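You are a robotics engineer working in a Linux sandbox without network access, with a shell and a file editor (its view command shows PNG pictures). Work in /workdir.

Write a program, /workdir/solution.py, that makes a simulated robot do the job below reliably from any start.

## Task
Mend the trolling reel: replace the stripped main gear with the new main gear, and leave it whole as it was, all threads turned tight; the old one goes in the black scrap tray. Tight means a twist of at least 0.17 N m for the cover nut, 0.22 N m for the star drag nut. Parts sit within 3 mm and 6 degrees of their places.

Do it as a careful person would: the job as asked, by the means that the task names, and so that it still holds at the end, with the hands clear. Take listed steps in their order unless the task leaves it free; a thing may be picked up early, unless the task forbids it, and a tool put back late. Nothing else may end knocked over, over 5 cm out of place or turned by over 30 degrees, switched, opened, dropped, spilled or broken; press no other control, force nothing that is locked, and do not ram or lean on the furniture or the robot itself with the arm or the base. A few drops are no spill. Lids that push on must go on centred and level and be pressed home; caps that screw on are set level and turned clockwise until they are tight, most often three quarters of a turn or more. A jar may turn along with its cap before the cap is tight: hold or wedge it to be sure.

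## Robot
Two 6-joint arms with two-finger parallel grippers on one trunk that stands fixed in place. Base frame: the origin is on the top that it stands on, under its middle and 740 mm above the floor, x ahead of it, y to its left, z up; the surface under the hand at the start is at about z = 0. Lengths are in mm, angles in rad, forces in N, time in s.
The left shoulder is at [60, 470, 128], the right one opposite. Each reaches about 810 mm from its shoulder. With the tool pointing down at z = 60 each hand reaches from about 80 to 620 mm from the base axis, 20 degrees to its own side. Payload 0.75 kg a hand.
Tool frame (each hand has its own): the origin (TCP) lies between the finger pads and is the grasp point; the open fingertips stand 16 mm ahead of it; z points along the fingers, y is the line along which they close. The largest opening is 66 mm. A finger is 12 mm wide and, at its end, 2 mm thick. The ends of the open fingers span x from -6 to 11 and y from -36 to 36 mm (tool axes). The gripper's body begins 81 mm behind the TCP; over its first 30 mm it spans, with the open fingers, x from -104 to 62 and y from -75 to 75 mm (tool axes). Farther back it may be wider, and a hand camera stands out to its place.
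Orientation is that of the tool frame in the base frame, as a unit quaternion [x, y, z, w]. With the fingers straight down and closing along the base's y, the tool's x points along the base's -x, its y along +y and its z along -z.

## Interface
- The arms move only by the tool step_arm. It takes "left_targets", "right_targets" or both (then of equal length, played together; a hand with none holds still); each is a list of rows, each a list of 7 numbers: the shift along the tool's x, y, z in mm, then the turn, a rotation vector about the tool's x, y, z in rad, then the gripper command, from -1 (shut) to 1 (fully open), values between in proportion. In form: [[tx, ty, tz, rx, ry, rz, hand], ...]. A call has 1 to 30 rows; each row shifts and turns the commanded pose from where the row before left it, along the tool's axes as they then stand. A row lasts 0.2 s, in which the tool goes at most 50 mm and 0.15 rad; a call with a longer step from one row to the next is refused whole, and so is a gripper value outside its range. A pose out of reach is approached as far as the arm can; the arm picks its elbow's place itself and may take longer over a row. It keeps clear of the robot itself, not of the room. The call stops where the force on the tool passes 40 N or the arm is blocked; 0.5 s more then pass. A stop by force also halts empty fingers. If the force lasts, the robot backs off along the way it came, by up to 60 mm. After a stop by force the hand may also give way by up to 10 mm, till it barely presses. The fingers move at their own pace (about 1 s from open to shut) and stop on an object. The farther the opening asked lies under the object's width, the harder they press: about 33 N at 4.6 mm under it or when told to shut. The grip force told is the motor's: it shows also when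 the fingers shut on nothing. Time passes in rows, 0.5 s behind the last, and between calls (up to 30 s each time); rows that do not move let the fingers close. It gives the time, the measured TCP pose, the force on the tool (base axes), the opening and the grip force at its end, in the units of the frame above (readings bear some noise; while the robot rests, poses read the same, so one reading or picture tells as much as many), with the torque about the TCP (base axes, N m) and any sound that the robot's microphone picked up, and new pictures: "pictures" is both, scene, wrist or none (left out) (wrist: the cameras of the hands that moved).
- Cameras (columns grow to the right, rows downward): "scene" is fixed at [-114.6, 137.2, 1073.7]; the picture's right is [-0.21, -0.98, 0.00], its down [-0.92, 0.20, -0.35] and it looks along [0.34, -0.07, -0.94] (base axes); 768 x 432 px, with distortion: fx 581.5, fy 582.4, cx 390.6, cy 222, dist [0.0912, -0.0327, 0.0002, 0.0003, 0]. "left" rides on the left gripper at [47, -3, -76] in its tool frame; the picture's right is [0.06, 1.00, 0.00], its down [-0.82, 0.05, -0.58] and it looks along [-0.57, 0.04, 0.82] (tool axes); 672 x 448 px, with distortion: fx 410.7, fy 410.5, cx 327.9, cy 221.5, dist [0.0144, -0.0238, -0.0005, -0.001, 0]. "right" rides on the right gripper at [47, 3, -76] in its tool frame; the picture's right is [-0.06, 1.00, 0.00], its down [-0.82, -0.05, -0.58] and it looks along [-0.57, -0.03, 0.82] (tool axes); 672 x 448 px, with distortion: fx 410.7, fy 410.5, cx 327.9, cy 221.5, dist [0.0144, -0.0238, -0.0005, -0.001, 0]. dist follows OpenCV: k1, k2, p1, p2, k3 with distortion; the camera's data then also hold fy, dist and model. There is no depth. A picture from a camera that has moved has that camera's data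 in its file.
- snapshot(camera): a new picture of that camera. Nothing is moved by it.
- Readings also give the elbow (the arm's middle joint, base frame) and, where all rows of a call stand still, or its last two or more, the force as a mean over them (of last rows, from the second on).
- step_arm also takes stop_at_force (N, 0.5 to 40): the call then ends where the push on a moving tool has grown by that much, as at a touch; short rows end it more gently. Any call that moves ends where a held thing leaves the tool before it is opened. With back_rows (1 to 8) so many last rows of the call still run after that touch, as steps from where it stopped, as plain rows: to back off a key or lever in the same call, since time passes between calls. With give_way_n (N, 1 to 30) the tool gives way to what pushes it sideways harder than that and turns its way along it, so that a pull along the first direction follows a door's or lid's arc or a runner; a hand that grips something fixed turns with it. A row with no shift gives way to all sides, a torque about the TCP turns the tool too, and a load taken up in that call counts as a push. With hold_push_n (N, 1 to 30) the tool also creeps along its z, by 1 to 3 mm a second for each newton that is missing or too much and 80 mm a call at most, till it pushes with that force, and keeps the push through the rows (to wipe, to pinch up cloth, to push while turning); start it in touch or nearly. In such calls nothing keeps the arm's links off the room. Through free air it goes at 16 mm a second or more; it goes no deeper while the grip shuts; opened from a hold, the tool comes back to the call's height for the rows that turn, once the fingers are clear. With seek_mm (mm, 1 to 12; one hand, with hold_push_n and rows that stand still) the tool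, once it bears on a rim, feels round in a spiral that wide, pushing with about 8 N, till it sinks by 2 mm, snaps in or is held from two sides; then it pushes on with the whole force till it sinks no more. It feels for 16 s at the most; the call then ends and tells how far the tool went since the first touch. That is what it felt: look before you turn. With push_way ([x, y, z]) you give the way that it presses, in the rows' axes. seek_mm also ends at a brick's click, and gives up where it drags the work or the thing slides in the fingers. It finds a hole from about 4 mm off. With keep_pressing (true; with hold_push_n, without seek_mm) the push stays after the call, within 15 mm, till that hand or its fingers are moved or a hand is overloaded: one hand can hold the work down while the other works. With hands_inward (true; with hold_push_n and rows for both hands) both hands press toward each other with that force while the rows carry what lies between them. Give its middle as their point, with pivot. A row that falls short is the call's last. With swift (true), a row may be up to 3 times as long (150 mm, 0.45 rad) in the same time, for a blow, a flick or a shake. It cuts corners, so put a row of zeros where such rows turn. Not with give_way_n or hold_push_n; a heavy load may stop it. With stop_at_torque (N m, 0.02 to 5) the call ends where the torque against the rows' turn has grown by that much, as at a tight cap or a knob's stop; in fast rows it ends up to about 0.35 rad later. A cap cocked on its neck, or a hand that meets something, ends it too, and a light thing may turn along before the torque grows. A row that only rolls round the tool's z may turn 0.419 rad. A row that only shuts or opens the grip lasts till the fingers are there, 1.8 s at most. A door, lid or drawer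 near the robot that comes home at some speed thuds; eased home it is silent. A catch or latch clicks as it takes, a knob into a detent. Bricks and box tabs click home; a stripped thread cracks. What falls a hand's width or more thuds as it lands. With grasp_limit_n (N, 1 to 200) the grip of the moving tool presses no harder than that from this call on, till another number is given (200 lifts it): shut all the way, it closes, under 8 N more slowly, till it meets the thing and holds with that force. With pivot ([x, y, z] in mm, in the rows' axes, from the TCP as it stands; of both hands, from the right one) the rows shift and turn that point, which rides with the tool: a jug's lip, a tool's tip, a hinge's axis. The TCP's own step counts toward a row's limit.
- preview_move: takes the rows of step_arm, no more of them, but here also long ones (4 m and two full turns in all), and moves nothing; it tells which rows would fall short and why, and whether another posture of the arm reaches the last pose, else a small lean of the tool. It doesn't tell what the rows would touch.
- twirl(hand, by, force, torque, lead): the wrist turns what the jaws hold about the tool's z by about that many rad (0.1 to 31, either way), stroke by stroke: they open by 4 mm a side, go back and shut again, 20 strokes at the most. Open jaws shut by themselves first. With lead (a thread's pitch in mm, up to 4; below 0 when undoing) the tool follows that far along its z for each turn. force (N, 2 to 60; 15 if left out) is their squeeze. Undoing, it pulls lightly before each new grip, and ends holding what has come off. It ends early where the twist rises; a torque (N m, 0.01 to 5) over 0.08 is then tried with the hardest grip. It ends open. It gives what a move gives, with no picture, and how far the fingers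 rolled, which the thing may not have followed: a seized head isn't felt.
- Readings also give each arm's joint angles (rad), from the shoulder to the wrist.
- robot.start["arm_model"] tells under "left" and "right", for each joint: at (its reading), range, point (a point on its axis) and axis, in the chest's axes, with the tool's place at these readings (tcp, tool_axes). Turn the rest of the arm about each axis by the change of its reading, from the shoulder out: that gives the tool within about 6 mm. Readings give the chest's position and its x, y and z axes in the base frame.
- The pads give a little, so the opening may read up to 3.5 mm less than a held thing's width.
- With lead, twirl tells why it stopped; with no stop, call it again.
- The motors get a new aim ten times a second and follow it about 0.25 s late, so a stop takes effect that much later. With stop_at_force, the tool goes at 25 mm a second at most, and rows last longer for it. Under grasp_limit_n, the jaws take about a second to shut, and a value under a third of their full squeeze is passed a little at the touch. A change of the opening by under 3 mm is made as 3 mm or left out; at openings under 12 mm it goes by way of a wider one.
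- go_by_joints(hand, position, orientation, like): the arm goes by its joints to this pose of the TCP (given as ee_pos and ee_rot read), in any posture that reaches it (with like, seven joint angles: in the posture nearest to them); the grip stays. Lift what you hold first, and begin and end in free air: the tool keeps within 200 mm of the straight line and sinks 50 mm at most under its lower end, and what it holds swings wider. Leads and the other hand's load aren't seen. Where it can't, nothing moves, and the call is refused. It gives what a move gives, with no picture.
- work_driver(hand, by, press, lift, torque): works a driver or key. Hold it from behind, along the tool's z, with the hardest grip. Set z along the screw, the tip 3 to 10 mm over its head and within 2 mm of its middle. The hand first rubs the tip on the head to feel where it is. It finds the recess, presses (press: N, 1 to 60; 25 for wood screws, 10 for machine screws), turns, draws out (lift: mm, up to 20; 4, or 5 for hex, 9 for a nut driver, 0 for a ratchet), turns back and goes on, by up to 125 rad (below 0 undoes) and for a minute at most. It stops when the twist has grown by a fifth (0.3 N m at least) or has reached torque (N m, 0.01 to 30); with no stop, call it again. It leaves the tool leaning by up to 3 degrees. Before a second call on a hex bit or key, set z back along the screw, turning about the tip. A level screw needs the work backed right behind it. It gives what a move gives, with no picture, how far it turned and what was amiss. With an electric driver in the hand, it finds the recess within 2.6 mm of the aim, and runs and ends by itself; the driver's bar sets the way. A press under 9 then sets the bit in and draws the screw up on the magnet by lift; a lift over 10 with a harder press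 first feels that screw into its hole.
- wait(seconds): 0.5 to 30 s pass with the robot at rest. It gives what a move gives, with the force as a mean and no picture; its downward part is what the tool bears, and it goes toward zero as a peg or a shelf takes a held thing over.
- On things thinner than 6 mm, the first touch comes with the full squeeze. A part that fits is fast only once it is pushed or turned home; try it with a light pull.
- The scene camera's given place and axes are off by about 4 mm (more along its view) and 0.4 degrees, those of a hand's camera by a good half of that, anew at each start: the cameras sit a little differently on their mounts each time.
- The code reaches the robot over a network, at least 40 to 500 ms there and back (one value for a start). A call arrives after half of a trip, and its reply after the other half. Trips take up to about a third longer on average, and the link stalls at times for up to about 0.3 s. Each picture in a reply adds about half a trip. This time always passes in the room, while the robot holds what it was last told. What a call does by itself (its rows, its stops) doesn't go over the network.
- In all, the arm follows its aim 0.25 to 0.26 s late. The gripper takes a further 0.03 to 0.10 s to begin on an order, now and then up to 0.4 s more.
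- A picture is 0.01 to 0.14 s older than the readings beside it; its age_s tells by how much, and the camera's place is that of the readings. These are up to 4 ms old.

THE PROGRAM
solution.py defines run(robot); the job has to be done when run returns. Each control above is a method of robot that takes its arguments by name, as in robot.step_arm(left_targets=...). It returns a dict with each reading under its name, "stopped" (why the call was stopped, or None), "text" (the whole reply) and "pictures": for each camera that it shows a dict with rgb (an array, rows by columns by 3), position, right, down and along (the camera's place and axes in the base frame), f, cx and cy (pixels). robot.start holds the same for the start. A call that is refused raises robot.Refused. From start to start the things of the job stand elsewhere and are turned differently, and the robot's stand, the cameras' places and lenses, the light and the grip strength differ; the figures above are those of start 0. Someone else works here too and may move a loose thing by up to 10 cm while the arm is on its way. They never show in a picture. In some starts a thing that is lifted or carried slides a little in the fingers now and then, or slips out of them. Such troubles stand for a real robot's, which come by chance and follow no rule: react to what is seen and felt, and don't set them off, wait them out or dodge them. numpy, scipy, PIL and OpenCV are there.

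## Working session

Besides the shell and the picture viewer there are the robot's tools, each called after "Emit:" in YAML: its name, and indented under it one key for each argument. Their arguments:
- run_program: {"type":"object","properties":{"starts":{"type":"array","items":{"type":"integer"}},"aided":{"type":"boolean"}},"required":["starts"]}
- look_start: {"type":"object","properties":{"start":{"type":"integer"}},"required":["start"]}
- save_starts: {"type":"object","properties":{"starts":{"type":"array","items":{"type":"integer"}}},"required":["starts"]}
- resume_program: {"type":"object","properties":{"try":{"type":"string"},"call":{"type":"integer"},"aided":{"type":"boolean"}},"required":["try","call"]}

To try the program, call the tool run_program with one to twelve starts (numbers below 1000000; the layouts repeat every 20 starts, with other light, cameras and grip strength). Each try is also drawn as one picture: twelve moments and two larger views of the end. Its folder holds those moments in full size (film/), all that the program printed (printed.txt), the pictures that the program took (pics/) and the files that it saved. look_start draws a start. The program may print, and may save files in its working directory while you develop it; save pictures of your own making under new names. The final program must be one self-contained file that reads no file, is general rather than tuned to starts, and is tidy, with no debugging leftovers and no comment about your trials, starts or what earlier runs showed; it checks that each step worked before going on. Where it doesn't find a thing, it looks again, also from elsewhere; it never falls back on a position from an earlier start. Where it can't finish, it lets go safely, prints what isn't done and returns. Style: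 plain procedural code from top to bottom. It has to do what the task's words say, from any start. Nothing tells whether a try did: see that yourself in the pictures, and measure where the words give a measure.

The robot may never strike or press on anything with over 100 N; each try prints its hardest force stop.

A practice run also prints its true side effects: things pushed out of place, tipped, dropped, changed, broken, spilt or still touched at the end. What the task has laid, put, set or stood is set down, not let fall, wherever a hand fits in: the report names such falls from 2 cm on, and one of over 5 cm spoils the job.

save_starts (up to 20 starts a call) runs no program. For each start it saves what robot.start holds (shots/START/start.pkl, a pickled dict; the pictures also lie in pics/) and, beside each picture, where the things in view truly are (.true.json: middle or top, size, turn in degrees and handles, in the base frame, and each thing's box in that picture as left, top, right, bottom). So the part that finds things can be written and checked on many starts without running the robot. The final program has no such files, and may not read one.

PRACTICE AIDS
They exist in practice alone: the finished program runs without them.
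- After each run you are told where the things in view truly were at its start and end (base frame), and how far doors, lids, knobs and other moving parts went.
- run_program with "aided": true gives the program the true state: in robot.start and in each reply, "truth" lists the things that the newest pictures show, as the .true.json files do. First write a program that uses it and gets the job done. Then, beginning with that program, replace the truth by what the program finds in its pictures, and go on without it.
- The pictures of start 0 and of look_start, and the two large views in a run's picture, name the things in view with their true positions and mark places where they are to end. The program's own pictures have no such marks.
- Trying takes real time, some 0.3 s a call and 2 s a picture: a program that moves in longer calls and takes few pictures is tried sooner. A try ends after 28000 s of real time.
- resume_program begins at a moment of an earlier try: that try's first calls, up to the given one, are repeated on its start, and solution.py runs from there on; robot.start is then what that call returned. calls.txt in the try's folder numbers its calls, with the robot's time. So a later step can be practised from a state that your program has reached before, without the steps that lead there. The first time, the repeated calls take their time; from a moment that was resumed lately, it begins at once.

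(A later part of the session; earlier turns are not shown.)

```bash
cd /workdir/dev; cat ctl.py see.py
```

```text
from geo import *
from kin import *
from hand import *
from parts import *


# ---------------------------------------------------------------- moving an arm

DOWN = np.diag([-1.0, 1, -1, 1])
ERROR_WEIGHTS = np.array([2, 2, 1, 80, 80, 80])
JOINT_WEIGHTS = np.array([60, 200, 40, 60, 60, 30])


class Trouble(Exception):
    """A step did not work out."""


def down(p, heading):
    """The tool at p with the fingers straight down and its camera looking toward heading."""
    return frame(p, heading) @ DOWN


def raised(T, z):
    return frame((0, 0, z)) @ T


def backed(T, z):
    return T @ frame((0, 0, -z))


def heading_of(T):
    return np.arctan2(-T[0, 1], T[1, 1])


def lean_of(T):
    return np.arccos(np.clip(-T[2, 2], -1, 1))


def wrap(angle, period=TURN):
    return (angle + period / 2) % period - period / 2


def note(arm, reply):
    side = arm['side']
    arm['read'] = np.eye(4)
    arm['read'][:3, :3], arm['read'][:3, 3] = Rot.from_quat(reply[side + '_ee_rot']).as_matrix(), reply[side + '_ee_pos']
    arm['q'] = inverse(arm['chain'], arm['read'], np.array(reply[side + '_joint angles'])[JOINTS])
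    arm['width'] = reply[side + '_grip_width']
    arm['force'], arm['torque'] = np.array(reply[side + '_wrist_force']), np.array(reply[side + '_wrist_torque'])
    arm['stopped'], arm['text'] = reply['stopped'], reply['text']
    arm['snapped'] |= 'heard: snap' in reply['text']


def new_arm(robot, side):
    """The state of one arm.
    errors: what its joints' readings and its tool frame are off by; doubt: the covariance of these and of the reel's place.
    droop, slack, trim, way: by how much the joints trail their command, and which way they last turned.
    held, hold, span: the part in the fingers, its pose in the tool's frame and its width. mount: the camera on the tool."""
    arm = dict(side=side, chain=chain_of(robot.start, side), errors=np.zeros(12), reel=None, calibrated=False,
               grip=OPEN, opening=OPEN, held=None, slipped=None, snapped=False,
               doubt=np.diag(np.r_[[0.025] * 6, .5, .5, 2, .004, .004, .004, 10, 10, 1, .1] ** 2),
               droop=np.array([0, -0.012, -0.002, 0, 0, 0]), trim=np.zeros(6), way=np.zeros(6),
               slack=np.array([0.0025, 0.01, 0.0045, 0.002, 0.002, 0.002]))
    note(arm, robot.start)
    arm['aim'], arm['goal'], arm['shoulder'] = arm['read'], arm['q'], arm['chain']['points'][1]
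    cam = dict(robot.start['pictures'][side])
    given = inv(camera_pose(cam)) @ arm['read']
    tool, score, _ = fit_pose(cam, fingertips(arm['width']), given, [16, 12, 10, 8, 6, 4, 3, 2, 1.5, 1, 1], [3, 3, 3, .003, .003, .003])
    dbg('mount', side, round(score, 2), untwist(inv(given) @ tool))  #D
    arm['mount'], arm['given mount'] = inv(tool), inv(given)
    return arm


def true_pose(arm, q=None, errors=None):
    errors = arm['errors'] if errors is None else errors
    return forward(arm['chain'], (arm['q'] if q is None else q) + errors[:6])[0] @ twist(errors[6:])


def wanted(arm):
    return true_pose(arm, arm['goal'])


def joints_for(arm, T, near):
    """The angles that the motors read when the tool truly is at T."""
    return inverse(arm['chain'], T @ inv(twist(arm['errors'][6:])), near + arm['errors'][:6]) - arm['errors'][:6]


def bearing(arm, p):
    return np.arctan2(p[1] - arm['shoulder'][1], p[0] - arm['shoulder'][0])


def posture(arm, T):
    """Joint angles for T with the elbow up, or None where the arm can't take that pose with ease."""
    wrist = backed(T, 200)[:3, 3]
    if not 170 < np.linalg.norm((wrist - arm['shoulder'])[:2]) < 640:
        return None
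    way = bearing(arm, wrist)
    q = joints_for(arm, T, np.array([way, 0.1, 1.4, 0, 1.6, wrap(way - heading_of(T))]))
    q[5] = wrap(q[5])
    low, high = arm['chain']['range'].T
    easy = (q > low + 0.12).all() and (q < high - 0.12).all() and q[2] > 0.4 and q[4] > 0.35 and abs(q[3]) < 1.4
    return q if easy and np.abs(gap(true_pose(arm, q), T)).max() < 0.01 else None


def within_reach(arm, T, most=300):
    """T, drawn toward the shoulder or pushed away from it as far as needed, or None."""
    way = bearing(arm, T[:3, 3]) + np.pi * (np.linalg.norm((T[:3, 3] - arm['shoulder'])[:2]) < 230)
    for back in range(0, most, 3):
        near = frame((-back * np.cos(way), -back * np.sin(way), 0)) @ T
        if posture(arm, near) is not None:
            return near
    return None


def line(A, B, pace):
    """Poses on the straight way from A to B, at most pace apart."""
    step = gap(A, B)
    n = int(max(np.linalg.norm(step[:3]) / pace, np.linalg.norm(step[3:]) / 0.12)) + 1
    poses = [twist(step * k / n) for k in range(1, n + 1)]
    for P in poses:
        P[:3, :3], P[:3, 3] = P[:3, :3] @ A[:3, :3], P[:3, 3] + A[:3, 3]
    return poses


def check_hold(arm):
    if arm['held'] and (arm['width'] < arm['span'] - 4 or 'left the tool' in (arm['stopped'] or '')):
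        arm['slipped'], arm['held'] = arm['held'], None
        raise Trouble('the %s has slipped from the fingers' % TITLES[arm['slipped']])


def play(robot, arm, aims, **options):
    """Sends the commanded poses as rows. Tells whether all of them ran."""
    grip = np.clip(2 * arm['grip'] / OPEN - 1, -1, 1)
    rows = [[float(v) for v in (*untwist(inv(A) @ B), grip)] for A, B in zip([arm['aim']] + aims, aims)]
    for k in range(0, len(rows), 30):
        note(arm, robot.step_arm(**{arm['side'] + '_targets': rows[k:k + 30]}, **options))
        done = not arm['stopped'] and 'out of reach' not in arm['text']
        if done:
            arm['aim'] = aims[:k + 30][-1].copy()
        else:
            state('STOP', arm)  #D
            arm['aim'], arm['goal'], arm['way'] = arm['read'], arm['q'], np.zeros(6)
        check_hold(arm)
        if not done:
            return False
    return True


def command(arm, q):
    """The pose to command so that the joints come to rest at q."""
    return forward(arm['chain'], q + arm['droop'] + arm['trim'] + arm['way'] * arm['slack'])[0]


def anchor(robot, arm):
    """Takes the strain out of the arm and makes the commanded pose known again."""
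    arm['way'], arm['goal'] = np.zeros(6), arm['q']
    T = command(arm, arm['q'])
    try:
        note(arm, robot.go_by_joints(hand=arm['side'], position=T[:3, 3].tolist(), like=np.insert(arm['q'], 2, 0).tolist(),
                                     orientation=Rot.from_matrix(T[:3, :3]).as_quat().tolist()))
        arm['aim'] = T
    except robot.Refused:  # too near the robot's own body; the command stays as it is
        pass


def follow(robot, arm, poses, **options):
    """Leads the tool through true poses, allowing for the joints' droop and slack."""
    aims, turning = [arm['aim']], arm['q']
    for T in poses:
        q = arm['goal'] = joints_for(arm, T, arm['goal'])
        arm['way'] = np.where(np.abs(q - turning) > 0.002, np.sign(q - turning), arm['way'])
        turning = turning + arm['way'] * np.maximum((q - turning) * arm['way'], 0)
        aim = command(arm, q)
        step = gap(aims[-1], aim)
        aims += [aim] if max(np.linalg.norm(step[:3]) / 49, np.linalg.norm(step[3:]) / 0.149) < 1 else line(aims[-1], aim, 40)
    return play(robot, arm, aims[1:], **options)


def settle(robot, arm, T, within):
    """Trims the command until the tool is that close to T, or gets no closer."""
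    for n in range(15):
        arm['trim'] = np.clip(arm['trim'] + 0.7 * (arm['goal'] - arm['q']) * np.abs(arm['way']), -0.045, 0.045)
        error = gap(true_pose(arm), T)
        if np.linalg.norm(error * (1, 1, 0.5, 35, 35, 25)) < within * (1 + 0.05 * n) or n == 14:
            break
        J = forward(arm['chain'], arm['q'])[1] * ERROR_WEIGHTS[:, None]
        step = np.linalg.solve(J.T @ J + np.diag(JOINT_WEIGHTS ** 2), J.T @ (error * ERROR_WEIGHTS))
        arm['goal'], arm['way'] = arm['q'] + step, np.sign(step) * (np.abs(step) > 0.0008)
        if not play(robot, arm, line(arm['aim'], command(arm, arm['goal']), 40)):
            raise Trouble('the %s hand has met something' % arm['side'])
    arm['goal'], arm['way'] = arm['q'], np.zeros(6)
    dbg('settle', n, error * (1, 1, 1, 57, 57, 57))  #D


def try_move(robot, arm, T, pace):
    """Takes the tool to T, or as near as it reaches, in a straight line unless that leads over the arm's base.
    Tells whether it wasn't stopped."""
    T = within_reach(arm, T)
    if T is None:
        raise Trouble('a place is out of reach')
    start, turn = wanted(arm)[:3, 3], posture(arm, T) - arm['goal']
    way = T[:3, 3] - start
    n = int(max(np.linalg.norm(way) / pace, np.linalg.norm(turn[[0, 3, 5]]) / 0.13, np.linalg.norm(gap(wanted(arm), T)[3:]) / 0.13)) + 1
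    poses = [true_pose(arm, arm['goal'] + turn * k / n) for k in range(n + 1)]
    chord = np.linspace(start, T[:3, 3], n + 1)
    radii = np.linalg.norm((chord - arm['shoulder'])[:, :2], axis=1)
    straight = radii.min() > min(200, radii[0] - 10, radii[-1] - 10)
    for P, p in zip(poses, chord):
        P[:3, 3] = p if straight else (*P[:2, 3], p[2])
    if np.linalg.norm(way) > 60:
        arm['trim'] = arm['trim'] * (1, 0, 0, 1, 0, 1)
    return follow(robot, arm, poses[1:-1] + line(poses[-2], T, min(pace, 12)))


def move(robot, arm, T, within=None, pace=35):
    if not try_move(robot, arm, T, pace):
        raise Trouble('the %s hand was stopped on its way' % arm['side'])
    if within:
        settle(robot, arm, within_reach(arm, T), within)


def rise(robot, arm, by, pace):
    try_move(robot, arm, raised(wanted(arm), by), pace)


def rise_to(robot, arm, z, pace=25):
    """Goes straight up until the TCP truly is at z or higher."""
    for _ in range(4):
        if true_pose(arm)[2, 3] > z - 2.5:
            return
        rise(robot, arm, z - min(wanted(arm)[2, 3], true_pose(arm)[2, 3]), pace)
    if true_pose(arm)[2, 3] < z - 6:
        raise Trouble('the %s hand is held down' % arm['side'])


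def step_down(robot, arm, by):
    """Goes down by one step. Tells whether the tool has come to bear on something."""
    z = arm['read'][2, 3]
    done = follow(robot, arm, line(wanted(arm), raised(wanted(arm), -by), 3))
    state('lower', arm)  #D
    return not done or arm['force'][2] > 8 and z - arm['read'][2, 3] < 0.8 * by or arm['force'][2] > 12


def feel_slack(robot, arm):
    """Nods the shoulder to measure how far it trails either way."""
    q, lags = arm['goal'], []
    for ends in ((0, -0.06), (-0.06, 0)):
        poses = [forward(arm['chain'], q + np.eye(6)[1] * a)[0] for a in np.linspace(*ends, 12)]
        play(robot, arm, line(arm['aim'], poses[0], 40) + poses[1:])
        lags.append(q[1] + ends[1] - arm['q'][1])
    arm['droop'][1], arm['slack'][1], arm['trim'][1] = np.mean(lags), max(0.45 * (lags[1] - lags[0]), 0), 0
    dbg('slack', np.multiply(lags, 1000))  #D


def set_grip(robot, arm, width):
    arm['grip'] = width
    play(robot, arm, [arm['aim']])


def roll(robot, arm, by):
    """Rolls the open hand quickly about the middle of its pads."""
    n = int(abs(by) / 0.4) + 1
    turns = [frame((PAD, 0, 0), by * k / n) @ frame((-PAD, 0, 0)) for k in range(1, n + 1)]
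    start = wanted(arm)
    for D in turns[::3] + turns[-1:]:
        arm['goal'] = joints_for(arm, start @ D, arm['goal'])
    arm['way'] = np.zeros(6)
    play(robot, arm, [arm['aim'] @ D for D in turns])


def screw(robot, arm, hold, by, rest=0, **options):
    """Turns the hand clockwise about the upright axis of a part at hold, and follows the thread."""
    start = wanted(arm)
    axis = frame(apply(start, hold[:3, 3]))
    angles = np.r_[np.linspace(0, by, int(abs(by) / 0.13) + 2)[1:], [by] * rest]
    return follow(robot, arm, [axis @ frame((0, 0, -PITCH * a / TURN), -a) @ inv(axis) @ start for a in angles], **options)
from ctl import *


# ---------------------------------------------------------------- seeing things where they are expected

REEL_TOP = frame((0, 0, 150))
WIDE = (10, 10, 8, 8, 6, 6, 4, 4, 3, 3, 2, 2)
NEAR = (6, 6, 4, 3, 3, 2, 2, 1.5, 1.5)


def look(robot, arm):
    """A picture from the hand, with the camera's true pose and what the fingers and their load hide."""
    cam = dict(robot.snapshot(camera=arm['side'])['pictures'][arm['side']])
    cam['q'] = inverse(arm['chain'], camera_pose(cam) @ inv(arm['given mount']), arm['q'])
    cam['T'] = true_pose(arm, cam['q']) @ arm['mount']
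    cam['fingers'] = finger_items(inv(arm['mount']), arm['width'])
    cam['hand'] = cam['fingers'] + ([(SHAPES[arm['held']], inv(arm['mount']) @ arm['hold'])] if arm['held'] else [])
    return cam


def grid(reach, step, heights=(0,)):
    """Level shifts of up to reach, at each of the heights."""
    a = np.arange(-(reach // step), reach // step + 1) * step
    shifts = np.stack(np.meshgrid(a, a, heights), -1).reshape(-1, 3).astype(float)
    return shifts[np.hypot(shifts[:, 0], shifts[:, 1]) <= reach]


def best_match(cam, solids, P, shifts, turns, others, tint=None):
    """The pose P (base frame), shifted and turned about the upright so that it suits the picture best."""
    view = inv(cam['T'])
    turned = [frame(P[:3, 3], turn) @ frame(-P[:3, 3]) @ P for turn in turns]
    scores = [scan(cam, solids, view @ Q, shifts @ view[:3, :3].T, 3, others, tint) for Q in turned]
    k, i = np.unravel_index(np.argmax(scores), np.shape(scores))
    return frame(shifts[i]) @ turned[k]


def learn(arm, q, seen, H, moved):
    """Kalman step on the arm's joint and tool errors and the reel's place, from the reel's top seen in the camera's frame.
    moved: how far the reel may have gone since the last look. Tells whether what was seen is credible."""
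    def miss(x):
        R = arm['reel'] @ frame(x[12:15], x[15]) @ REEL_TOP
        return untwist(inv(seen) @ inv(true_pose(arm, q, x[:12]) @ arm['mount']) @ R)

    P = arm['doubt'] + np.diag(np.r_[np.zeros(12), moved, moved, min(moved / 3, 0.7), moved / 80] ** 2)
    x = np.r_[arm['errors'], 0, 0, 0, 0]
    r = miss(x)
    J = np.transpose([(miss(x + 1e-4 * d) - r) / 1e-4 for d in np.eye(16)])
    S = inv(J @ P @ J.T + inv(H) + np.diag(np.square([.3, .3, .3, .003, .003, .003])))
    dbg('surprise', round(r @ S @ r, 1))  #D
    if r @ S @ r > 60:
        return False
    K = P @ J.T @ S
    x -= K @ r
    arm['doubt'] = P - K @ J @ P
    arm['errors'], arm['reel'] = x[:12], arm['reel'] @ frame(x[12:15], x[15])
    return True


def fit_reel(job, arm, cam, name, moved, tilt):
    """Fits the reel without the named part in a picture, and learns from it. tilt: how far the camera may be tilted
    against what is known. Tells whether the reel was there."""
    view, top = inv(cam['T']), arm['reel'] @ REEL_TOP
    solids = placed(reel_shape(job, name), inv(REEL_TOP))
    unsure = {lost: PARTS[lost]['seat'] for lost in job['last'] if lost in PARTS} | ({name: job['on'][name]} if name else {})
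    others = cam['hand'] + [(SHAPES[thing], view @ arm['reel'] @ P) for thing, P in unsure.items()]
    spread = [8, 8, 8, tilt, tilt, 0.05]
    seen, score, H = fit_pose(cam, solids, view @ top, NEAR, spread, others)
    dbg('see', name, 0, round(score, 2), untwist(inv(view @ top) @ seen) * (1, 1, 1, 57, 57, 57))  #D
    if moved > 5 or score < 0.7 and not arm['held']:
        guess = best_match(cam, solids, top, grid(24 + moved, 2.0), (-0.1, -0.05, 0, 0.05, 0.1), others)
        other = fit_pose(cam, solids, view @ guess, WIDE, spread, others)
        dbg('see', name, 24, round(other[1], 2), untwist(inv(view @ top) @ other[0]) * (1, 1, 1, 57, 57, 57))  #D
        if other[1] > score + 0.01:
            (seen, score, H), moved = other, max(moved, 12)
    return score > 0.56 and learn(arm, cam['q'], seen, H, moved)


def see_reel(robot, job, arm, name=None, moved=1.5):
    """Finds the reel in a new picture, and then by itself the named part on it. Tells whether they were there."""
    cam = look(robot, arm)
    found = fit_reel(job, arm, cam, name, moved, 0.05) or arm['calibrated'] and fit_reel(job, arm, cam, name, 12, 0.002)
    cam['T'] = true_pose(arm, cam['q']) @ arm['mount']
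    found = found and (not name or see_fitted(job, arm, cam, name))
    keep(cam, job, arm)  #D
    return found


def see_fitted(job, arm, cam, name):
    """Finds how high on its shaft a part sits and how it is turned."""
    view, period = inv(cam['T']), PARTS[name]['period']
    others = cam['hand'] + [(reel_shape(job, name), view @ arm['reel'])]
    turns = np.arange(-period / 2, period / 2, 0.04) if period and name != 'cover' else (0,)
    guess = best_match(cam, SHAPES[name], arm['reel'] @ job['on'][name], grid(0, 1, np.arange(-4.5, 4.6, 0.75)), turns, others)
    seen, score, _ = fit_pose(cam, SHAPES[name], view @ guess, NEAR, [0.3, 0.3, 2, 0.01, 0.01, 0.05 if period else 0.001], others)
    P = inv(arm['reel']) @ cam['T'] @ seen
    dbg('fitted', name, round(score, 2), untwist(inv(PARTS[name]['seat']) @ P) * (1, 1, 1, 57, 57, 57))  #D
    if score > 0.6:
        job['on'][name] = frame((*PARTS[name]['seat'][:2, 3], P[2, 3]), yaw_of(P))
    return score > 0.6


def check_reel(robot, job, arm, name):
    """Makes sure that a part is on its shaft; if it isn't, it counts as lost."""
    if not (see_reel(robot, job, arm, name) or see_reel(robot, job, arm, name)):
        job['last'][name] = (arm['reel'] @ job['on'].pop(name))[:3, 3]
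        raise Trouble('the %s is not seen on the reel' % TITLES[name])


def seated(job, name):
    """Tells whether a part was seen at the height of its seat, which is then taken for exact."""
    P, seat = job['on'][name], PARTS[name]['seat']
    if abs(P[2, 3] - seat[2, 3]) > 4.5:
        return False
    job['on'][name] = frame(seat[:3, 3], yaw_of(P))
    return True


def see_held(robot, arm):
    """Finds how the part sits in the fingers, in which it may have slid."""
    cam, name = look(robot, arm), arm['held']
    tool, P = inv(arm['mount']), true_pose(arm, cam['q']) @ arm['hold']
    slid = best_match(cam, SHAPES[name], P, grid(0, 1, np.arange(-9, 4, 0.75)), (0,), cam['fingers'])
    solids = placed(SHAPES[name], arm['hold'])
    seen, score, _ = fit_pose(cam, solids, tool, NEAR, [0.25, 0.2, 0.4, .003, .005, .01], cam['fingers'])
    other, match, _ = fit_pose(cam, solids, inv(cam['T']) @ slid @ inv(arm['hold']), NEAR, [0.25, 0.2, 1.5, .003, .03, .01], cam['fingers'])
    dbg('held', name, round(score, 2), untwist(inv(tool) @ seen) * (1, 1, 1, 57, 57, 57), 'MOVED' if match > score + 0.05 else '', round(match, 2), untwist(inv(tool) @ other) * (1, 1, 1, 57, 57, 57))  #D
    if match > score + 0.05:
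        seen, score = other, match
    if score > 0.6:
        arm['hold'] = inv(tool) @ seen @ arm['hold']
    keep(cam, DEV['job'], arm, 'held', [(name, tool @ arm['hold'])])  #D


def fit_lying(cam, solids, P, others, tilt, sigmas=NEAR):
    """Fits a thing that lies at about P and may be tilted by that much more. Gives its pose (base frame) and how well it fits."""
    M = frame(np.mean(bounds(solids, P), 0))
    seen, score, _ = fit_pose(cam, placed(solids, inv(M) @ P), inv(cam['T']) @ M, sigmas, [8, 8, 1 + 15 * tilt, tilt, tilt, 0.1], others)
    return cam['T'] @ seen @ inv(M) @ P, score


def levelled(P):
    """P, set exactly upright."""
    return frame(P[:3, 3], yaw_of(P))


def turned_over(name, P):
    return P @ twist([0, 0, bounds(SHAPES[name], frame())[1][2], np.pi, 0, 0])


def in_the_air(job, solids, P):
    """Whether a thing at P would rest neither on the table nor on anything known."""
    return bounds(solids, P)[0][2] > 12 and not collide([(solids, P)], things(job, job['right']), 10)


def right_way_up(cam, name, P):
    """The pose P of a cap or a star that rests on one of its ends, turned over if the picture tells so.
    The cap's underside has a dark bore, the star's a chamfered one."""
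    upright = P[2, 2] > 0
    top = inv(cam['T']) @ (turned_over(name, P) if upright else P)
    if name == 'cap':
        spots = [np.float32(project(cam, apply(top, ring(r, 0))).T[:, None]) for r in (1.5, 6)]
        middle, rim = (np.median(cv2.remap(cam['rgb'][..., 0], *uv, cv2.INTER_LINEAR)) for uv in spots)
        dbg('bore', round(middle / rim, 2), P[2, 2].round(1))  #D
        wrong = middle < 0.72 * rim if upright else middle > 0.88 * rim
    else:
        chamfer = placed([mark(5.6, 0)], top)[0]['edges']
        *_, w, share = edge_misses(cam, chamfer[:, :3], chamfer[:, 3:6], 0.8)
        dbg('chamfer', round(w.sum() / share.sum(), 2), P[2, 2].round(1))  #D
        wrong = w.sum() > 0.12 * share.sum() if upright else w.sum() < 0.07 * share.sum()
    return turned_over(name, P) if wrong else P


def refit(job, arm, cam, name, P, reach):
    """The best fit (score, pose) in a picture of a thing that lies within reach of P."""
    others = cam['hand'] + [(solids, inv(cam['T']) @ T) for solids, T in things(job, arm, name)]
    upright = P[2, 2] > 0.95
    turns = (0,) if P[2, 2] > 0.999 and LOOKS[name][1][0] == 0 else (-0.1, 0, 0.1)
    fits = []
    for guess in (P, best_match(cam, SHAPES[name], P, grid(reach, 1.5), turns, cam['hand'], LOOKS[name][0])):
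        if upright:
            Q, score = fit_lying(cam, SHAPES[name], levelled(guess), others, 0.005)
            fits.append((score, levelled(Q)))
        if name != 'tray':
            Q, score = fit_lying(cam, SHAPES[name], guess, others, 0.08)
            fits.append((score - 0.07 * upright, Q))
    return max(fits, key=first)


def see_lying(robot, job, arm, name, reach):
    """Finds a thing within reach of where it is thought to lie; if it isn't there, it counts as lost. Tells how far off it was."""
    cam, P = look(robot, arm), job['lying'].pop(name)
    score, Q = refit(job, arm, cam, name, P, reach)
    if name == 'nut' and abs(P[2, 2]) > 0.9:
        other = refit(job, arm, cam, name, turned_over(name, P), reach)
        dbg('nutway', round(score, 2), round(other[0], 2))  #D
        score, Q = other if other[0] > score + 0.04 else (score, Q)
    dbg('part', name, round(score, 2), gap(P, Q) * (1, 1, 1, 57, 57, 57), Q[:3, 3])  #D
    keep(cam, job, arm, 'part', [(name, inv(cam['T']) @ Q)])  #D
    if score < 0.62 or in_the_air(job, SHAPES[name], Q):
        job['last'][name] = P[:3, 3]
        raise Trouble('the %s is not where it was' % TITLES[name])
    job['lying'][name] = Q = right_way_up(cam, name, Q) if name in ('cap', 'star') and abs(Q[2, 2]) > 0.9 else Q
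    return np.linalg.norm(Q[:3, 3] - P[:3, 3]) + 50 * np.linalg.norm(Q[:3, 2] - P[:3, 2])


def things(job, arm, without=None):
    """All that is known to stand on the table, as (solids, pose)."""
    lying = [(SHAPES[name], P) for name, P in job['lying'].items() if name != without]
    return [(reel_shape(job), arm['reel'])] + lying
```

```bash
cd /workdir/dev; cat plan.py find.py
```

```text
from see import *


# ---------------------------------------------------------------- choosing grips, places and ways

LEANS = np.radians([-35, 49])  # how far the hand can lean when it grips; above 0 with its camera on the low side
UPRIGHT, ON_SIDE, UPSIDE_DOWN = range(3)


def grasp(name, turn=0.0):
    """The tool's pose in the frame of a part that it holds from straight above."""
    return down((0, 0, PARTS[name]['tips']), np.pi + PARTS[name]['across'] + turn) @ frame((-PAD, 0, -TIP))


def overhang(arm):
    """How far the fingers, or what they hold, reach below the TCP."""
    T = wanted(arm)
    return max(TIP, T[2, 3] - bounds(SHAPES[arm['held']], T @ arm['hold'])[0][2]) if arm['held'] else TIP


def over_reel(job, arm):
    """The height at which the TCP passes over the reel."""
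    return (218.0 if 'crank' in job['on'] else 205.0) + overhang(arm)


def by_reel(arm, points, lean=0.0):
    room = (200 if arm['held'] == 'cover' else 165) + 150 * np.sin(lean)
    return np.linalg.norm(points[..., :2] - arm['reel'][:2, 3], axis=-1) < room


def above(job, arm, T):
    """T, raised to where the hand is free to move and turn."""
    z = over_reel(job, arm) if by_reel(arm, T[:3, 3], lean_of(T)) else 65 + overhang(arm)
    return raised(T, max(0, z + 20 * (lean_of(T) > 0.2) - T[2, 3]))


def travel(robot, job, arm, T):
    """Goes to T, as low as the things on the way allow, and upright between the two ends."""
    if lean_of(wanted(arm)) > 0.2:
        rise_to(robot, arm, above(job, arm, wanted(arm))[2, 3])
        move(robot, arm, down(wanted(arm)[:3, 3], heading_of(wanted(arm))))
    start, end = wanted(arm), above(job, arm, T)
    path = np.linspace(start[:3, 3], end[:3, 3], 41)
    near = by_reel(arm, path)
    if np.linalg.norm((end - start)[:2, 3]) > 25 or lean_of(T) > 0.2:
        rise_to(robot, arm, over_reel(job, arm) if near.any() else 65 + overhang(arm))
        if near.any() and not near[-1]:
            move(robot, arm, down((*path[near][-1, :2], wanted(arm)[2, 3]), heading_of(T)))
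        if lean_of(T) > 0.2:
            move(robot, arm, down(end[:3, 3], heading_of(T)))
        if end[2, 3] > T[2, 3] + 4:
            move(robot, arm, end)
    move(robot, arm, T)


def go_home(robot, arm):
    home = down((300, arm['shoulder'][1], 300), 0)
    if np.abs(gap(wanted(arm), home)).max() > 1:
        rise_to(robot, arm, 245)
        move(robot, arm, home)


def has_room(job, arm, T, width, margin, without=None):
    """Whether the hand, open that far and with what it holds, can come to T from above and from behind."""
    def hits(P):
        load = [(SHAPES[arm['held']], raised(P, 2) @ arm['hold'])] if arm['held'] else []
        return collide(finger_items(P, width) + [(HOUSING, P)] + load, obstacles, margin)

    obstacles, back = things(job, arm, without) + job['fixed'] + job['barred'], backed(T, 55)
    if hits(T) or posture(arm, T) is None or posture(arm, back) is None:
        return False
    top = within_reach(arm, above(job, arm, back), 45 if lean_of(T) > 0.2 else 120)
    if top is None:
        return False
    way = line(T, back, 20) + line(back, top, 30) + (line(T, above(job, arm, T), 30) if arm['held'] else [])
    return not any(hits(P) for P in way)


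def slanted_grips(part, P, spots, turn, sway):
    """Grips at the spots of a part at P that the hand can lean to, with its fingers at most sway out of level.
    turn: of the hand, from closing across the part. Those come first from which the part is most easily stood up."""
    for pitch in sorted(np.radians(np.arange(-180, 180, 4)), key=lambda a: max(-a / LEANS[1], -a / LEANS[0])):
        leaned = twist([0, 0, 0, turn, 0, 0]) @ twist([0, 0, 0, 0, pitch, 0]) @ frame((-PAD, 0, 4.5 - TIP))
        for (x, z, width), spin in product(spots, part['spins'] if turn == 0 else (0,)):
            G = down((x, 0, z), spin) @ leaned
            slant, cant, dip = P[2] @ G[:, :3]
            if dip < -0.55 and sway[0] <= abs(cant) < sway[1] and np.sin(LEANS[0]) <= -slant <= np.sin(LEANS[1]):
                yield P, G, width, False


def grips(arm, name, P):
    """Ways to grip a part that lies at P, the best first: its pose, the tool's pose in its frame, the width,
    and whether that is the straight grip."""
    part = PARTS[name]
    if P[2, 2] > 0.999:
        best = bearing(arm, P[:3, 3]) - heading_of(P @ grasp(name))
        turns = np.arange(0, TURN - 0.01, part['period']) if part['period'] else best + np.arange(24) * TURN / 24
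        for turn in sorted(turns, key=lambda a: abs(wrap(a - best))):
            yield P @ frame(yaw=turn), grasp(name), part['width'], True
    yield from slanted_grips(part, P, part['pinches'], 0, (0, 0.22))
    yield from slanted_grips(part, P, part['pinches'], 0, (0.22, 0.65))
    for turn in (np.pi / 2, -np.pi / 2):
        yield from slanted_grips(part, P, part['faces'], turn, (0, 0.4))


def choose_grip(job, arm, name):
    """The first of the grips for which there is room, if need be with little to spare, or None."""
    part, lying = PARTS[name], job['lying'][name]
    floor = bounds(SHAPES[name], lying)[0][2]
    for spare, margin in ((part['opening'] - part['width'], 2), (9 + 8 * (name == 'star'), 0), (5 + 8 * (name == 'star'), -1)):
        for P, G, width, straight in grips(arm, name, lying):
            opening = min(OPEN, width + spare)
            hand = finger_items(P @ G, opening) + [(HOUSING, P @ G)]
            closing = [item for w in np.arange(width, opening, 8) for item in finger_items(P @ G, w)]
            if min(bounds(solids, T)[0][2] for solids, T in hand) > floor + 0.5 and not collide(hand, [(SHAPES[name], P)], 0.5) \
                    and not collide(closing, things(job, arm, name), -1) and has_room(job, arm, P @ G, opening, margin, name):
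                return dict(P=P, G=G, width=width, opening=opening, straight=straight)
    return None


def best_rest(name, hold):
    """The best way (UPRIGHT, ON_SIDE, UPSIDE_DOWN) in which a part so held can be set down, and the hand's lean for it."""
    leaned = [DOWN @ twist([0, 0, 0, 0, -lean, 0]) for lean in np.radians(np.arange(-45, 63))]
    leaned = [T for T in leaned if bounds(HOUSING, T)[0][2] > bounds(SHAPES[name], T @ hold)[0][2] + 8]
    tilts = np.arccos(np.clip([(T @ hold)[2, 2] for T in leaned], -1, 1))
    on_side = 1.37 if name in ('old', 'new') else np.pi / 2  # a gear on its rim tends to fall toward its hub
    for rest, tilt in ((UPRIGHT, 0), (ON_SIDE, on_side), (UPSIDE_DOWN, np.pi)):
        k = np.argmin(np.abs(tilts - tilt) + [0.1 * lean_of(T) for T in leaned])
        if abs(tilts[k] - tilt) < 0.24:
            break
    if name == 'crank' and rest == UPSIDE_DOWN:  # no grip lays it on its side, but set down on the edges of its knobs it rolls over
        return ON_SIDE, leaned[k] @ twist([0, 0, 0, 0.85, 0, 0])
    return rest, leaned[k]


def placing(arm, T, spot):
    """The tool, turned like T, where the part that it holds rests with its middle over spot."""
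    low, high = bounds(SHAPES[arm['held']], T @ arm['hold'])
    return frame(spot - (*(low + high)[:2] / 2, low[2])) @ T


def settled(name, P):
    """The pose into which a part that is let go at P drops."""
    tilt, way = np.arccos(np.clip(P[2, 2], -1, 1)), np.arctan2(P[1, 2], P[0, 2])
    rest = min(np.radians(list(LOOKS[name][1])), key=lambda a: abs(a - tilt))
    Q = frame(yaw=way) @ twist([0, 0, 0, 0, rest - tilt, 0]) @ frame(yaw=-way) @ P
    (low, high), (new_low, new_high) = bounds(SHAPES[name], P), bounds(SHAPES[name], Q)
    return frame((*(low + high - new_low - new_high)[:2] / 2, low[2] - new_low[2])) @ Q


def choose_place(job, arm, spot, reach, margin):
    """The tool's pose and the free place, within reach of spot, at which to set the held part down. That is upright if the
    grip allows it, and else so that the right hand can take it again and turn it further."""
    def goes_on(P):
        grip = choose_grip(dict(job, lying={**job['lying'], name: P}), dict(right, held=None), name)
        return grip and (grip['straight'] or best_rest(name, inv(grip['G']))[0] < rest)

    name, right = arm['held'], job['right']
    rest, leaned = best_rest(name, arm['hold'])
    P = leaned @ arm['hold']
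    for p in spot + sorted(grid(reach, 15 if rest == UPRIGHT else 30), key=np.linalg.norm):
        if abs(p[1]) > 660 or not 190 < np.linalg.norm((p - right['shoulder'])[:2]) < 570:
            continue
        if rest == ON_SIDE:
            yaws = bearing(right, p) - np.arctan2(P[1, 2], P[0, 2]) + np.array([1.6, -1.6, 1.2, -1.2])
        else:
            yaws = bearing(arm, p) - heading_of(P @ grasp(name)) * (name == 'cover') + np.array(sorted(np.arange(-10, 11) * 0.2, key=abs))
        for yaw in yaws:
            T = placing(arm, frame(yaw=yaw) @ leaned, p)
            if has_room(job, arm, T, arm['opening'], margin):
                if goes_on(settled(name, T @ arm['hold'])):
                    return T, p
                if rest != ON_SIDE:
                    break
    raise Trouble('there is no room to set the %s down' % TITLES[name])
from plan import *


# ---------------------------------------------------------------- searching for things

LOOKOUT = 285.0
HINT, LIKELY, SURE = 0.12, 0.24, 0.35  # scores of a search
SWEEP = ((300, -520), (230, -280), (230, -40), (230, 230), (300, 500))


def resting(solids, tilt, yaw):
    """The pose in which a thing rests on z = 0 with its middle over the origin."""
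    T = frame(yaw=yaw) @ twist([0, 0, 0, tilt, 0, 0])
    low, high = bounds(solids, T)
    return frame((-(low[0] + high[0]) / 2, -(low[1] + high[1]) / 2, -low[2])) @ T


def places(known, name, near, reach, step):
    """Points round near on which a thing may rest: on the table, and for a part also on the known things and along its shaft."""
    p = grid(reach, step) + (*near[:2], 0)
    p = p[(p[:, 0] > -120) & (p[:, 0] < 620) & (np.abs(p[:, 1]) < 720)]
    if name not in PARTS:
        return p
    sky = np.array([*near[:2], 1e5])
    p[:, 2] = sky[2] * (1 - np.minimum(depth_along([(solids, frame(-sky) @ T) for solids, T in known], p - sky), 1))
    seat = PARTS[name]['seat']
    middle = np.mean(bounds(SHAPES[name], seat), 0)
    shaft = apply(known[0][1], [(*middle[:2], z) for z in np.arange(seat[2, 3], shaft_top(name) + step, step)])
    return np.vstack([p, shaft[np.linalg.norm(shaft[:, :2] - near[:2], axis=1) < reach]])


def rough_matches(cam, solids, name, spots, spread, step):
    """Poses at the spots in which a thing, lying in any of its ways, suits the picture best; no two of them alike."""
    (tint, rests), view, size = LOOKS[name], inv(cam['T']), np.ptp(bounds(solids, frame()), axis=0).max()
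    cells = np.unique(spots // (24 * step), axis=0, return_inverse=True)[1].ravel()
    matches, best = [], []
    for tilt, period in rests.items():
        for yaw in np.arange(0, np.radians(period) + 1e-3, min(4 * step / size, 0.4)) - np.radians(period) / 2:
            R = resting(solids, np.radians(tilt), yaw)
            for at in (spots[cells == cell] for cell in set(cells)):
                scores = scan(cam, solids, view @ frame(at.mean(0)) @ R, (at - at.mean(0)) @ view[:3, :3].T, spread, tint=tint)
                matches.append((scores.max(), frame(at[scores.argmax()]) @ R))
    for _, P in sorted(matches, key=first, reverse=True):
        if len(best) < 12 and all(np.linalg.norm(gap(P, Q) * (1, 1, 1, 40, 40, 40)) > 12 for Q in best):
            best.append(P)
    return best


def odds_of(job, name, solids, P):
    """How credible it is that a part lies at P, from 0 to 1."""
    known, part = things(job, job['right']), [(solids, P)]
    doubts = ((0.0, collide(part, job['fixed'], -6)),
              (0.4, in_the_air(job, solids, P)),
              (0.5, sunk(solids, inv(known[0][1]) @ P, SHAPES['reel'][0]) > 8),
              (0.7, collide(part, known[1:], -6)),  # these may have been pushed aside
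              (0.7, P[2, 2] < -0.9 and name != 'nut'))  # an underside has fewer edges to fit
    return np.prod([odds for odds, holds in doubts if holds])


def search(cam, job, name, near, reach):
    """Looks over a picture for a thing within reach of near. Gives (score, pose) of what may be it, the best first."""
    def judged(P, tilt, odds=1.0):
        P, fit = fit_lying(cam, solids, P, others, tilt, WIDE if spread > 4 else NEAR)
        odds *= odds_of(job, name, solids, P) if known else 1
        return odds * fit * scan(cam, solids, view @ P, np.zeros((1, 3)), 2, others, LOOKS[name][0])[0], P

    view, pixel = inv(cam['T']), np.linalg.norm(cam['T'][:3, 3] - near) / cam['f']
    solids = reel_shape(job) if name == 'reel' else (FAR_SHAPES if pixel > 0.7 else NEAR_SHAPES)[name]
    known = [] if name == 'reel' else things(job, job['right'])
    others = cam['hand'] + [(shape, view @ T) for shape, T in known + job['fixed']]
    size = np.ptp(bounds(solids, frame()), axis=0)
    spread = int(np.clip(size.max() / pixel / 30, 3, 8))
    spots = places(known, name, near, reach, spread * pixel)
    p = apply(view, spots + (0, 0, size.min() / 2))
    shown = in_view(cam, p) & (p[:, 2] > 50)
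    spots = spots[shown][depth_along(others if name in PARTS else [], p[shown]) > 1 - size.min() / p[shown, 2]]
    found = [judged(P, 0.06 if name in PARTS else 0.005) for P in rough_matches(cam, solids, name, spots, spread, spread * pixel)]
    if name in ('crank', 'star', 'cover'):  # these are wide enough to lie propped up on something
        found += [judged(judged(P, 0.3)[1], 0.3, 0.9) for _, P in sorted(found, key=first)[-5:]]
    found.sort(key=first, reverse=True)
    dbg('search', name, *['%.2f %s %d;' % (s, P[:3, 3].round(), np.degrees(np.arccos(min(1, P[2, 2])))) for s, P in found[:3]], 'cpu', round(time.process_time()))  #D
    keep(cam, job, job['right'], 'search ' + name, [(name, view @ P) for _, P in found[:1]], near=near, reach=reach)  #D
    return found


def arm_for(job, p):
    return job['left' if p[1] > 110 else 'right']


def other_arm(job, arm):
    return job['left' if arm is job['right'] else 'right']


def take_turn(robot, job, arm):
    """Makes way for an arm and, if it hasn't yet, lets it learn its errors from the reel."""
    go_home(robot, other_arm(job, arm))
    if job['right']['calibrated'] and not arm['calibrated']:
        arm['reel'] = job['right']['reel']
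        calibrate(robot, job, arm)


def calibrate(robot, job, arm):
    """Looks at the reel from several sides, to learn where it stands and how the arm's readings err."""
    views = (((15, -35, 262), -0.9), ((20, 0, 255), 0), ((15, 20, 255), 0.7), ((0, -30, 245), -1.5))
    good = 0
    rise_to(robot, arm, 245)
    for n, (p, turn) in enumerate(views):
        side = frame() if arm['side'] == 'right' else frame((-40, 0, 0), np.pi)
        move(robot, arm, arm['reel'] @ side @ down(p, np.pi + turn))
        if n == 0:
            feel_slack(robot, arm)
        good += see_reel(robot, job, arm, moved=1.5 if good else 12)
    dbg('errors', np.degrees(arm['errors'][:6]), arm['errors'][6:9], arm['reel'][:3, 3])  #D
    if good < 3:
        raise Trouble('the reel is not where it was seen')
    arm['calibrated'] = True


def view_of(robot, job, p, turn, lowest=LOOKOUT):
    """A picture of the place p, looking that far off the arm's own way, from as low down to lowest as there is room."""
    arm = arm_for(job, p)
    take_turn(robot, job, arm)
    arm['grip'] = OPEN
    for z in (*np.arange(p[2] + lowest, 245, 40), LOOKOUT):
        T = within_reach(arm, frame((*p[:2], z), bearing(arm, p) + turn) @ down((47 - 0.36 * (z + 76 - p[2]), 0, 0), 0))
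        if T is None:
            continue
        if z < LOOKOUT and has_room(job, arm, T, OPEN, 25):
            travel(robot, job, arm, T)
            break
        if z == LOOKOUT and not collide([(HOUSING, T)], job['fixed'] + job['barred'], 10):
            rise_to(robot, arm, 245)
            move(robot, arm, T)
    return look(robot, arm)


def views(robot, job, name):
    """Pictures in which to search, each with the place and reach to search: round where the thing was last,
    then from the scene camera, then all over the table."""
    turns = (0, 1.5, -1.5, 2.7)
    if name in job['last']:
        for turn in turns:
            yield view_of(robot, job, job['last'][name] * (1, 1, 0.5), turn), job['last'][name] * (1, 1, 0), 260
    go_home(robot, job['left'])
    go_home(robot, job['right'])
    cam = dict(robot.snapshot(camera='scene')['pictures']['scene'], hand=[])
    yield dict(cam, T=camera_pose(cam)), np.array([250.0, 0, 0]), 700 if name in PARTS else 480
    for turn in turns[:3]:
        for x, y in sorted(SWEEP, key=lambda p: abs(p[1] - (230 if name == 'new' else -100))):
            yield view_of(robot, job, np.array([x, y, 0.0]), turn), np.array([x, y, 0.0]), 260


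def find_reel(robot, job, name):
    """Finds the reel and, unless it stands where it was known to stand, has the right arm learn its errors from it."""
    right = job['right']
    for cam, near, reach in views(robot, job, name):
        for score, P in search(cam, job, name, near, reach)[:1]:
            if score > 0.2 and right['calibrated'] and np.linalg.norm(gap(P, right['reel']) * (1, 1, 0, 0, 0, 100)) < 16:
                return None
            if score > 0.2:
                right['reel'] = frame((*P[:2, 3], 0), yaw_of(P))
                right['calibrated'] = job['left']['calibrated'] = False
                take_turn(robot, job, right)
                try:
                    return calibrate(robot, job, right)
                except Trouble:
                    pass
    raise Trouble('the reel is nowhere to be seen')


def find_leaflet(robot, job, name):
    """Notes where the leaflet stands, if there is one, so as to keep clear of it."""
    for cam, near, reach in views(robot, job, name):
        for score, P in search(cam, job, name, near, reach)[:1]:
            if score > 0.18:
                dbg('LEAFLET', apply(P, (96.5, 0, 0)), np.degrees(yaw_of(P)), tr(NAMES['leaflet']))  #D
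                return job['fixed'].append((LEAFLET_STAND, levelled(P)))
    return None


def look_closely(robot, job, name, p):
    """Searches for a thing at p from close by, and from several sides unless it is plain at once."""
    found, size = [], np.ptp(bounds(SHAPES[name], frame()), axis=0).max()
    for turn in (0.8, -0.8, 0):
        if not any(score > SURE for score, _ in found):
            found += search(view_of(robot, job, p, turn, max(100, 1.4 * size)), job, name, p, 50)
    return found


def locate(robot, job, name):
    """Finds a thing, makes sure of it from close by, and notes it as lying or as being on its shaft."""
    hints, found = [], []
    checked = [np.full(3, np.inf)]
    for cam, near, reach in views(robot, job, name):
        hints += [(score, np.mean(bounds(SHAPES[name], P), 0)) for score, P in search(cam, job, name, near, reach) if score > HINT]
        for _ in range(2):
            hints = [(score, p) for score, p in hints if np.linalg.norm(p - checked, axis=1).min() > 30]
            if hints:
                checked.append(max(hints, key=first)[1])
                found += look_closely(robot, job, name, checked[-1])
            if any(score > SURE for score, _ in found):
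                return note_place(job, name, max(found, key=first)[1])
    if any(score > LIKELY for score, _ in found):
        return note_place(job, name, max(found, key=first)[1])
    raise Trouble('the %s is nowhere to be seen' % TITLES[name])


def note_place(job, name, P):
    job['last'].pop(name, None)
    on = inv(job['right']['reel']) @ P
    off = (on - PARTS[name]['seat'])[:3, 3] if name in PARTS else None
    dbg('LOCATED', name, P[:3, 3], P[:3, 2], 'truth', tr(NAMES[name]))  #D
    if name in PARTS and np.hypot(*off[:2]) < 5 and off[2] > -5 and on[2, 2] > 0.93:
        period = PARTS[name]['period']
        job['on'][name] = frame((*PARTS[name]['seat'][:2, 3], on[2, 3]), wrap(yaw_of(on), period) if period else 0)
    else:
        job['lying'][name] = levelled(P) if P[2, 2] > 0.98 else P
```

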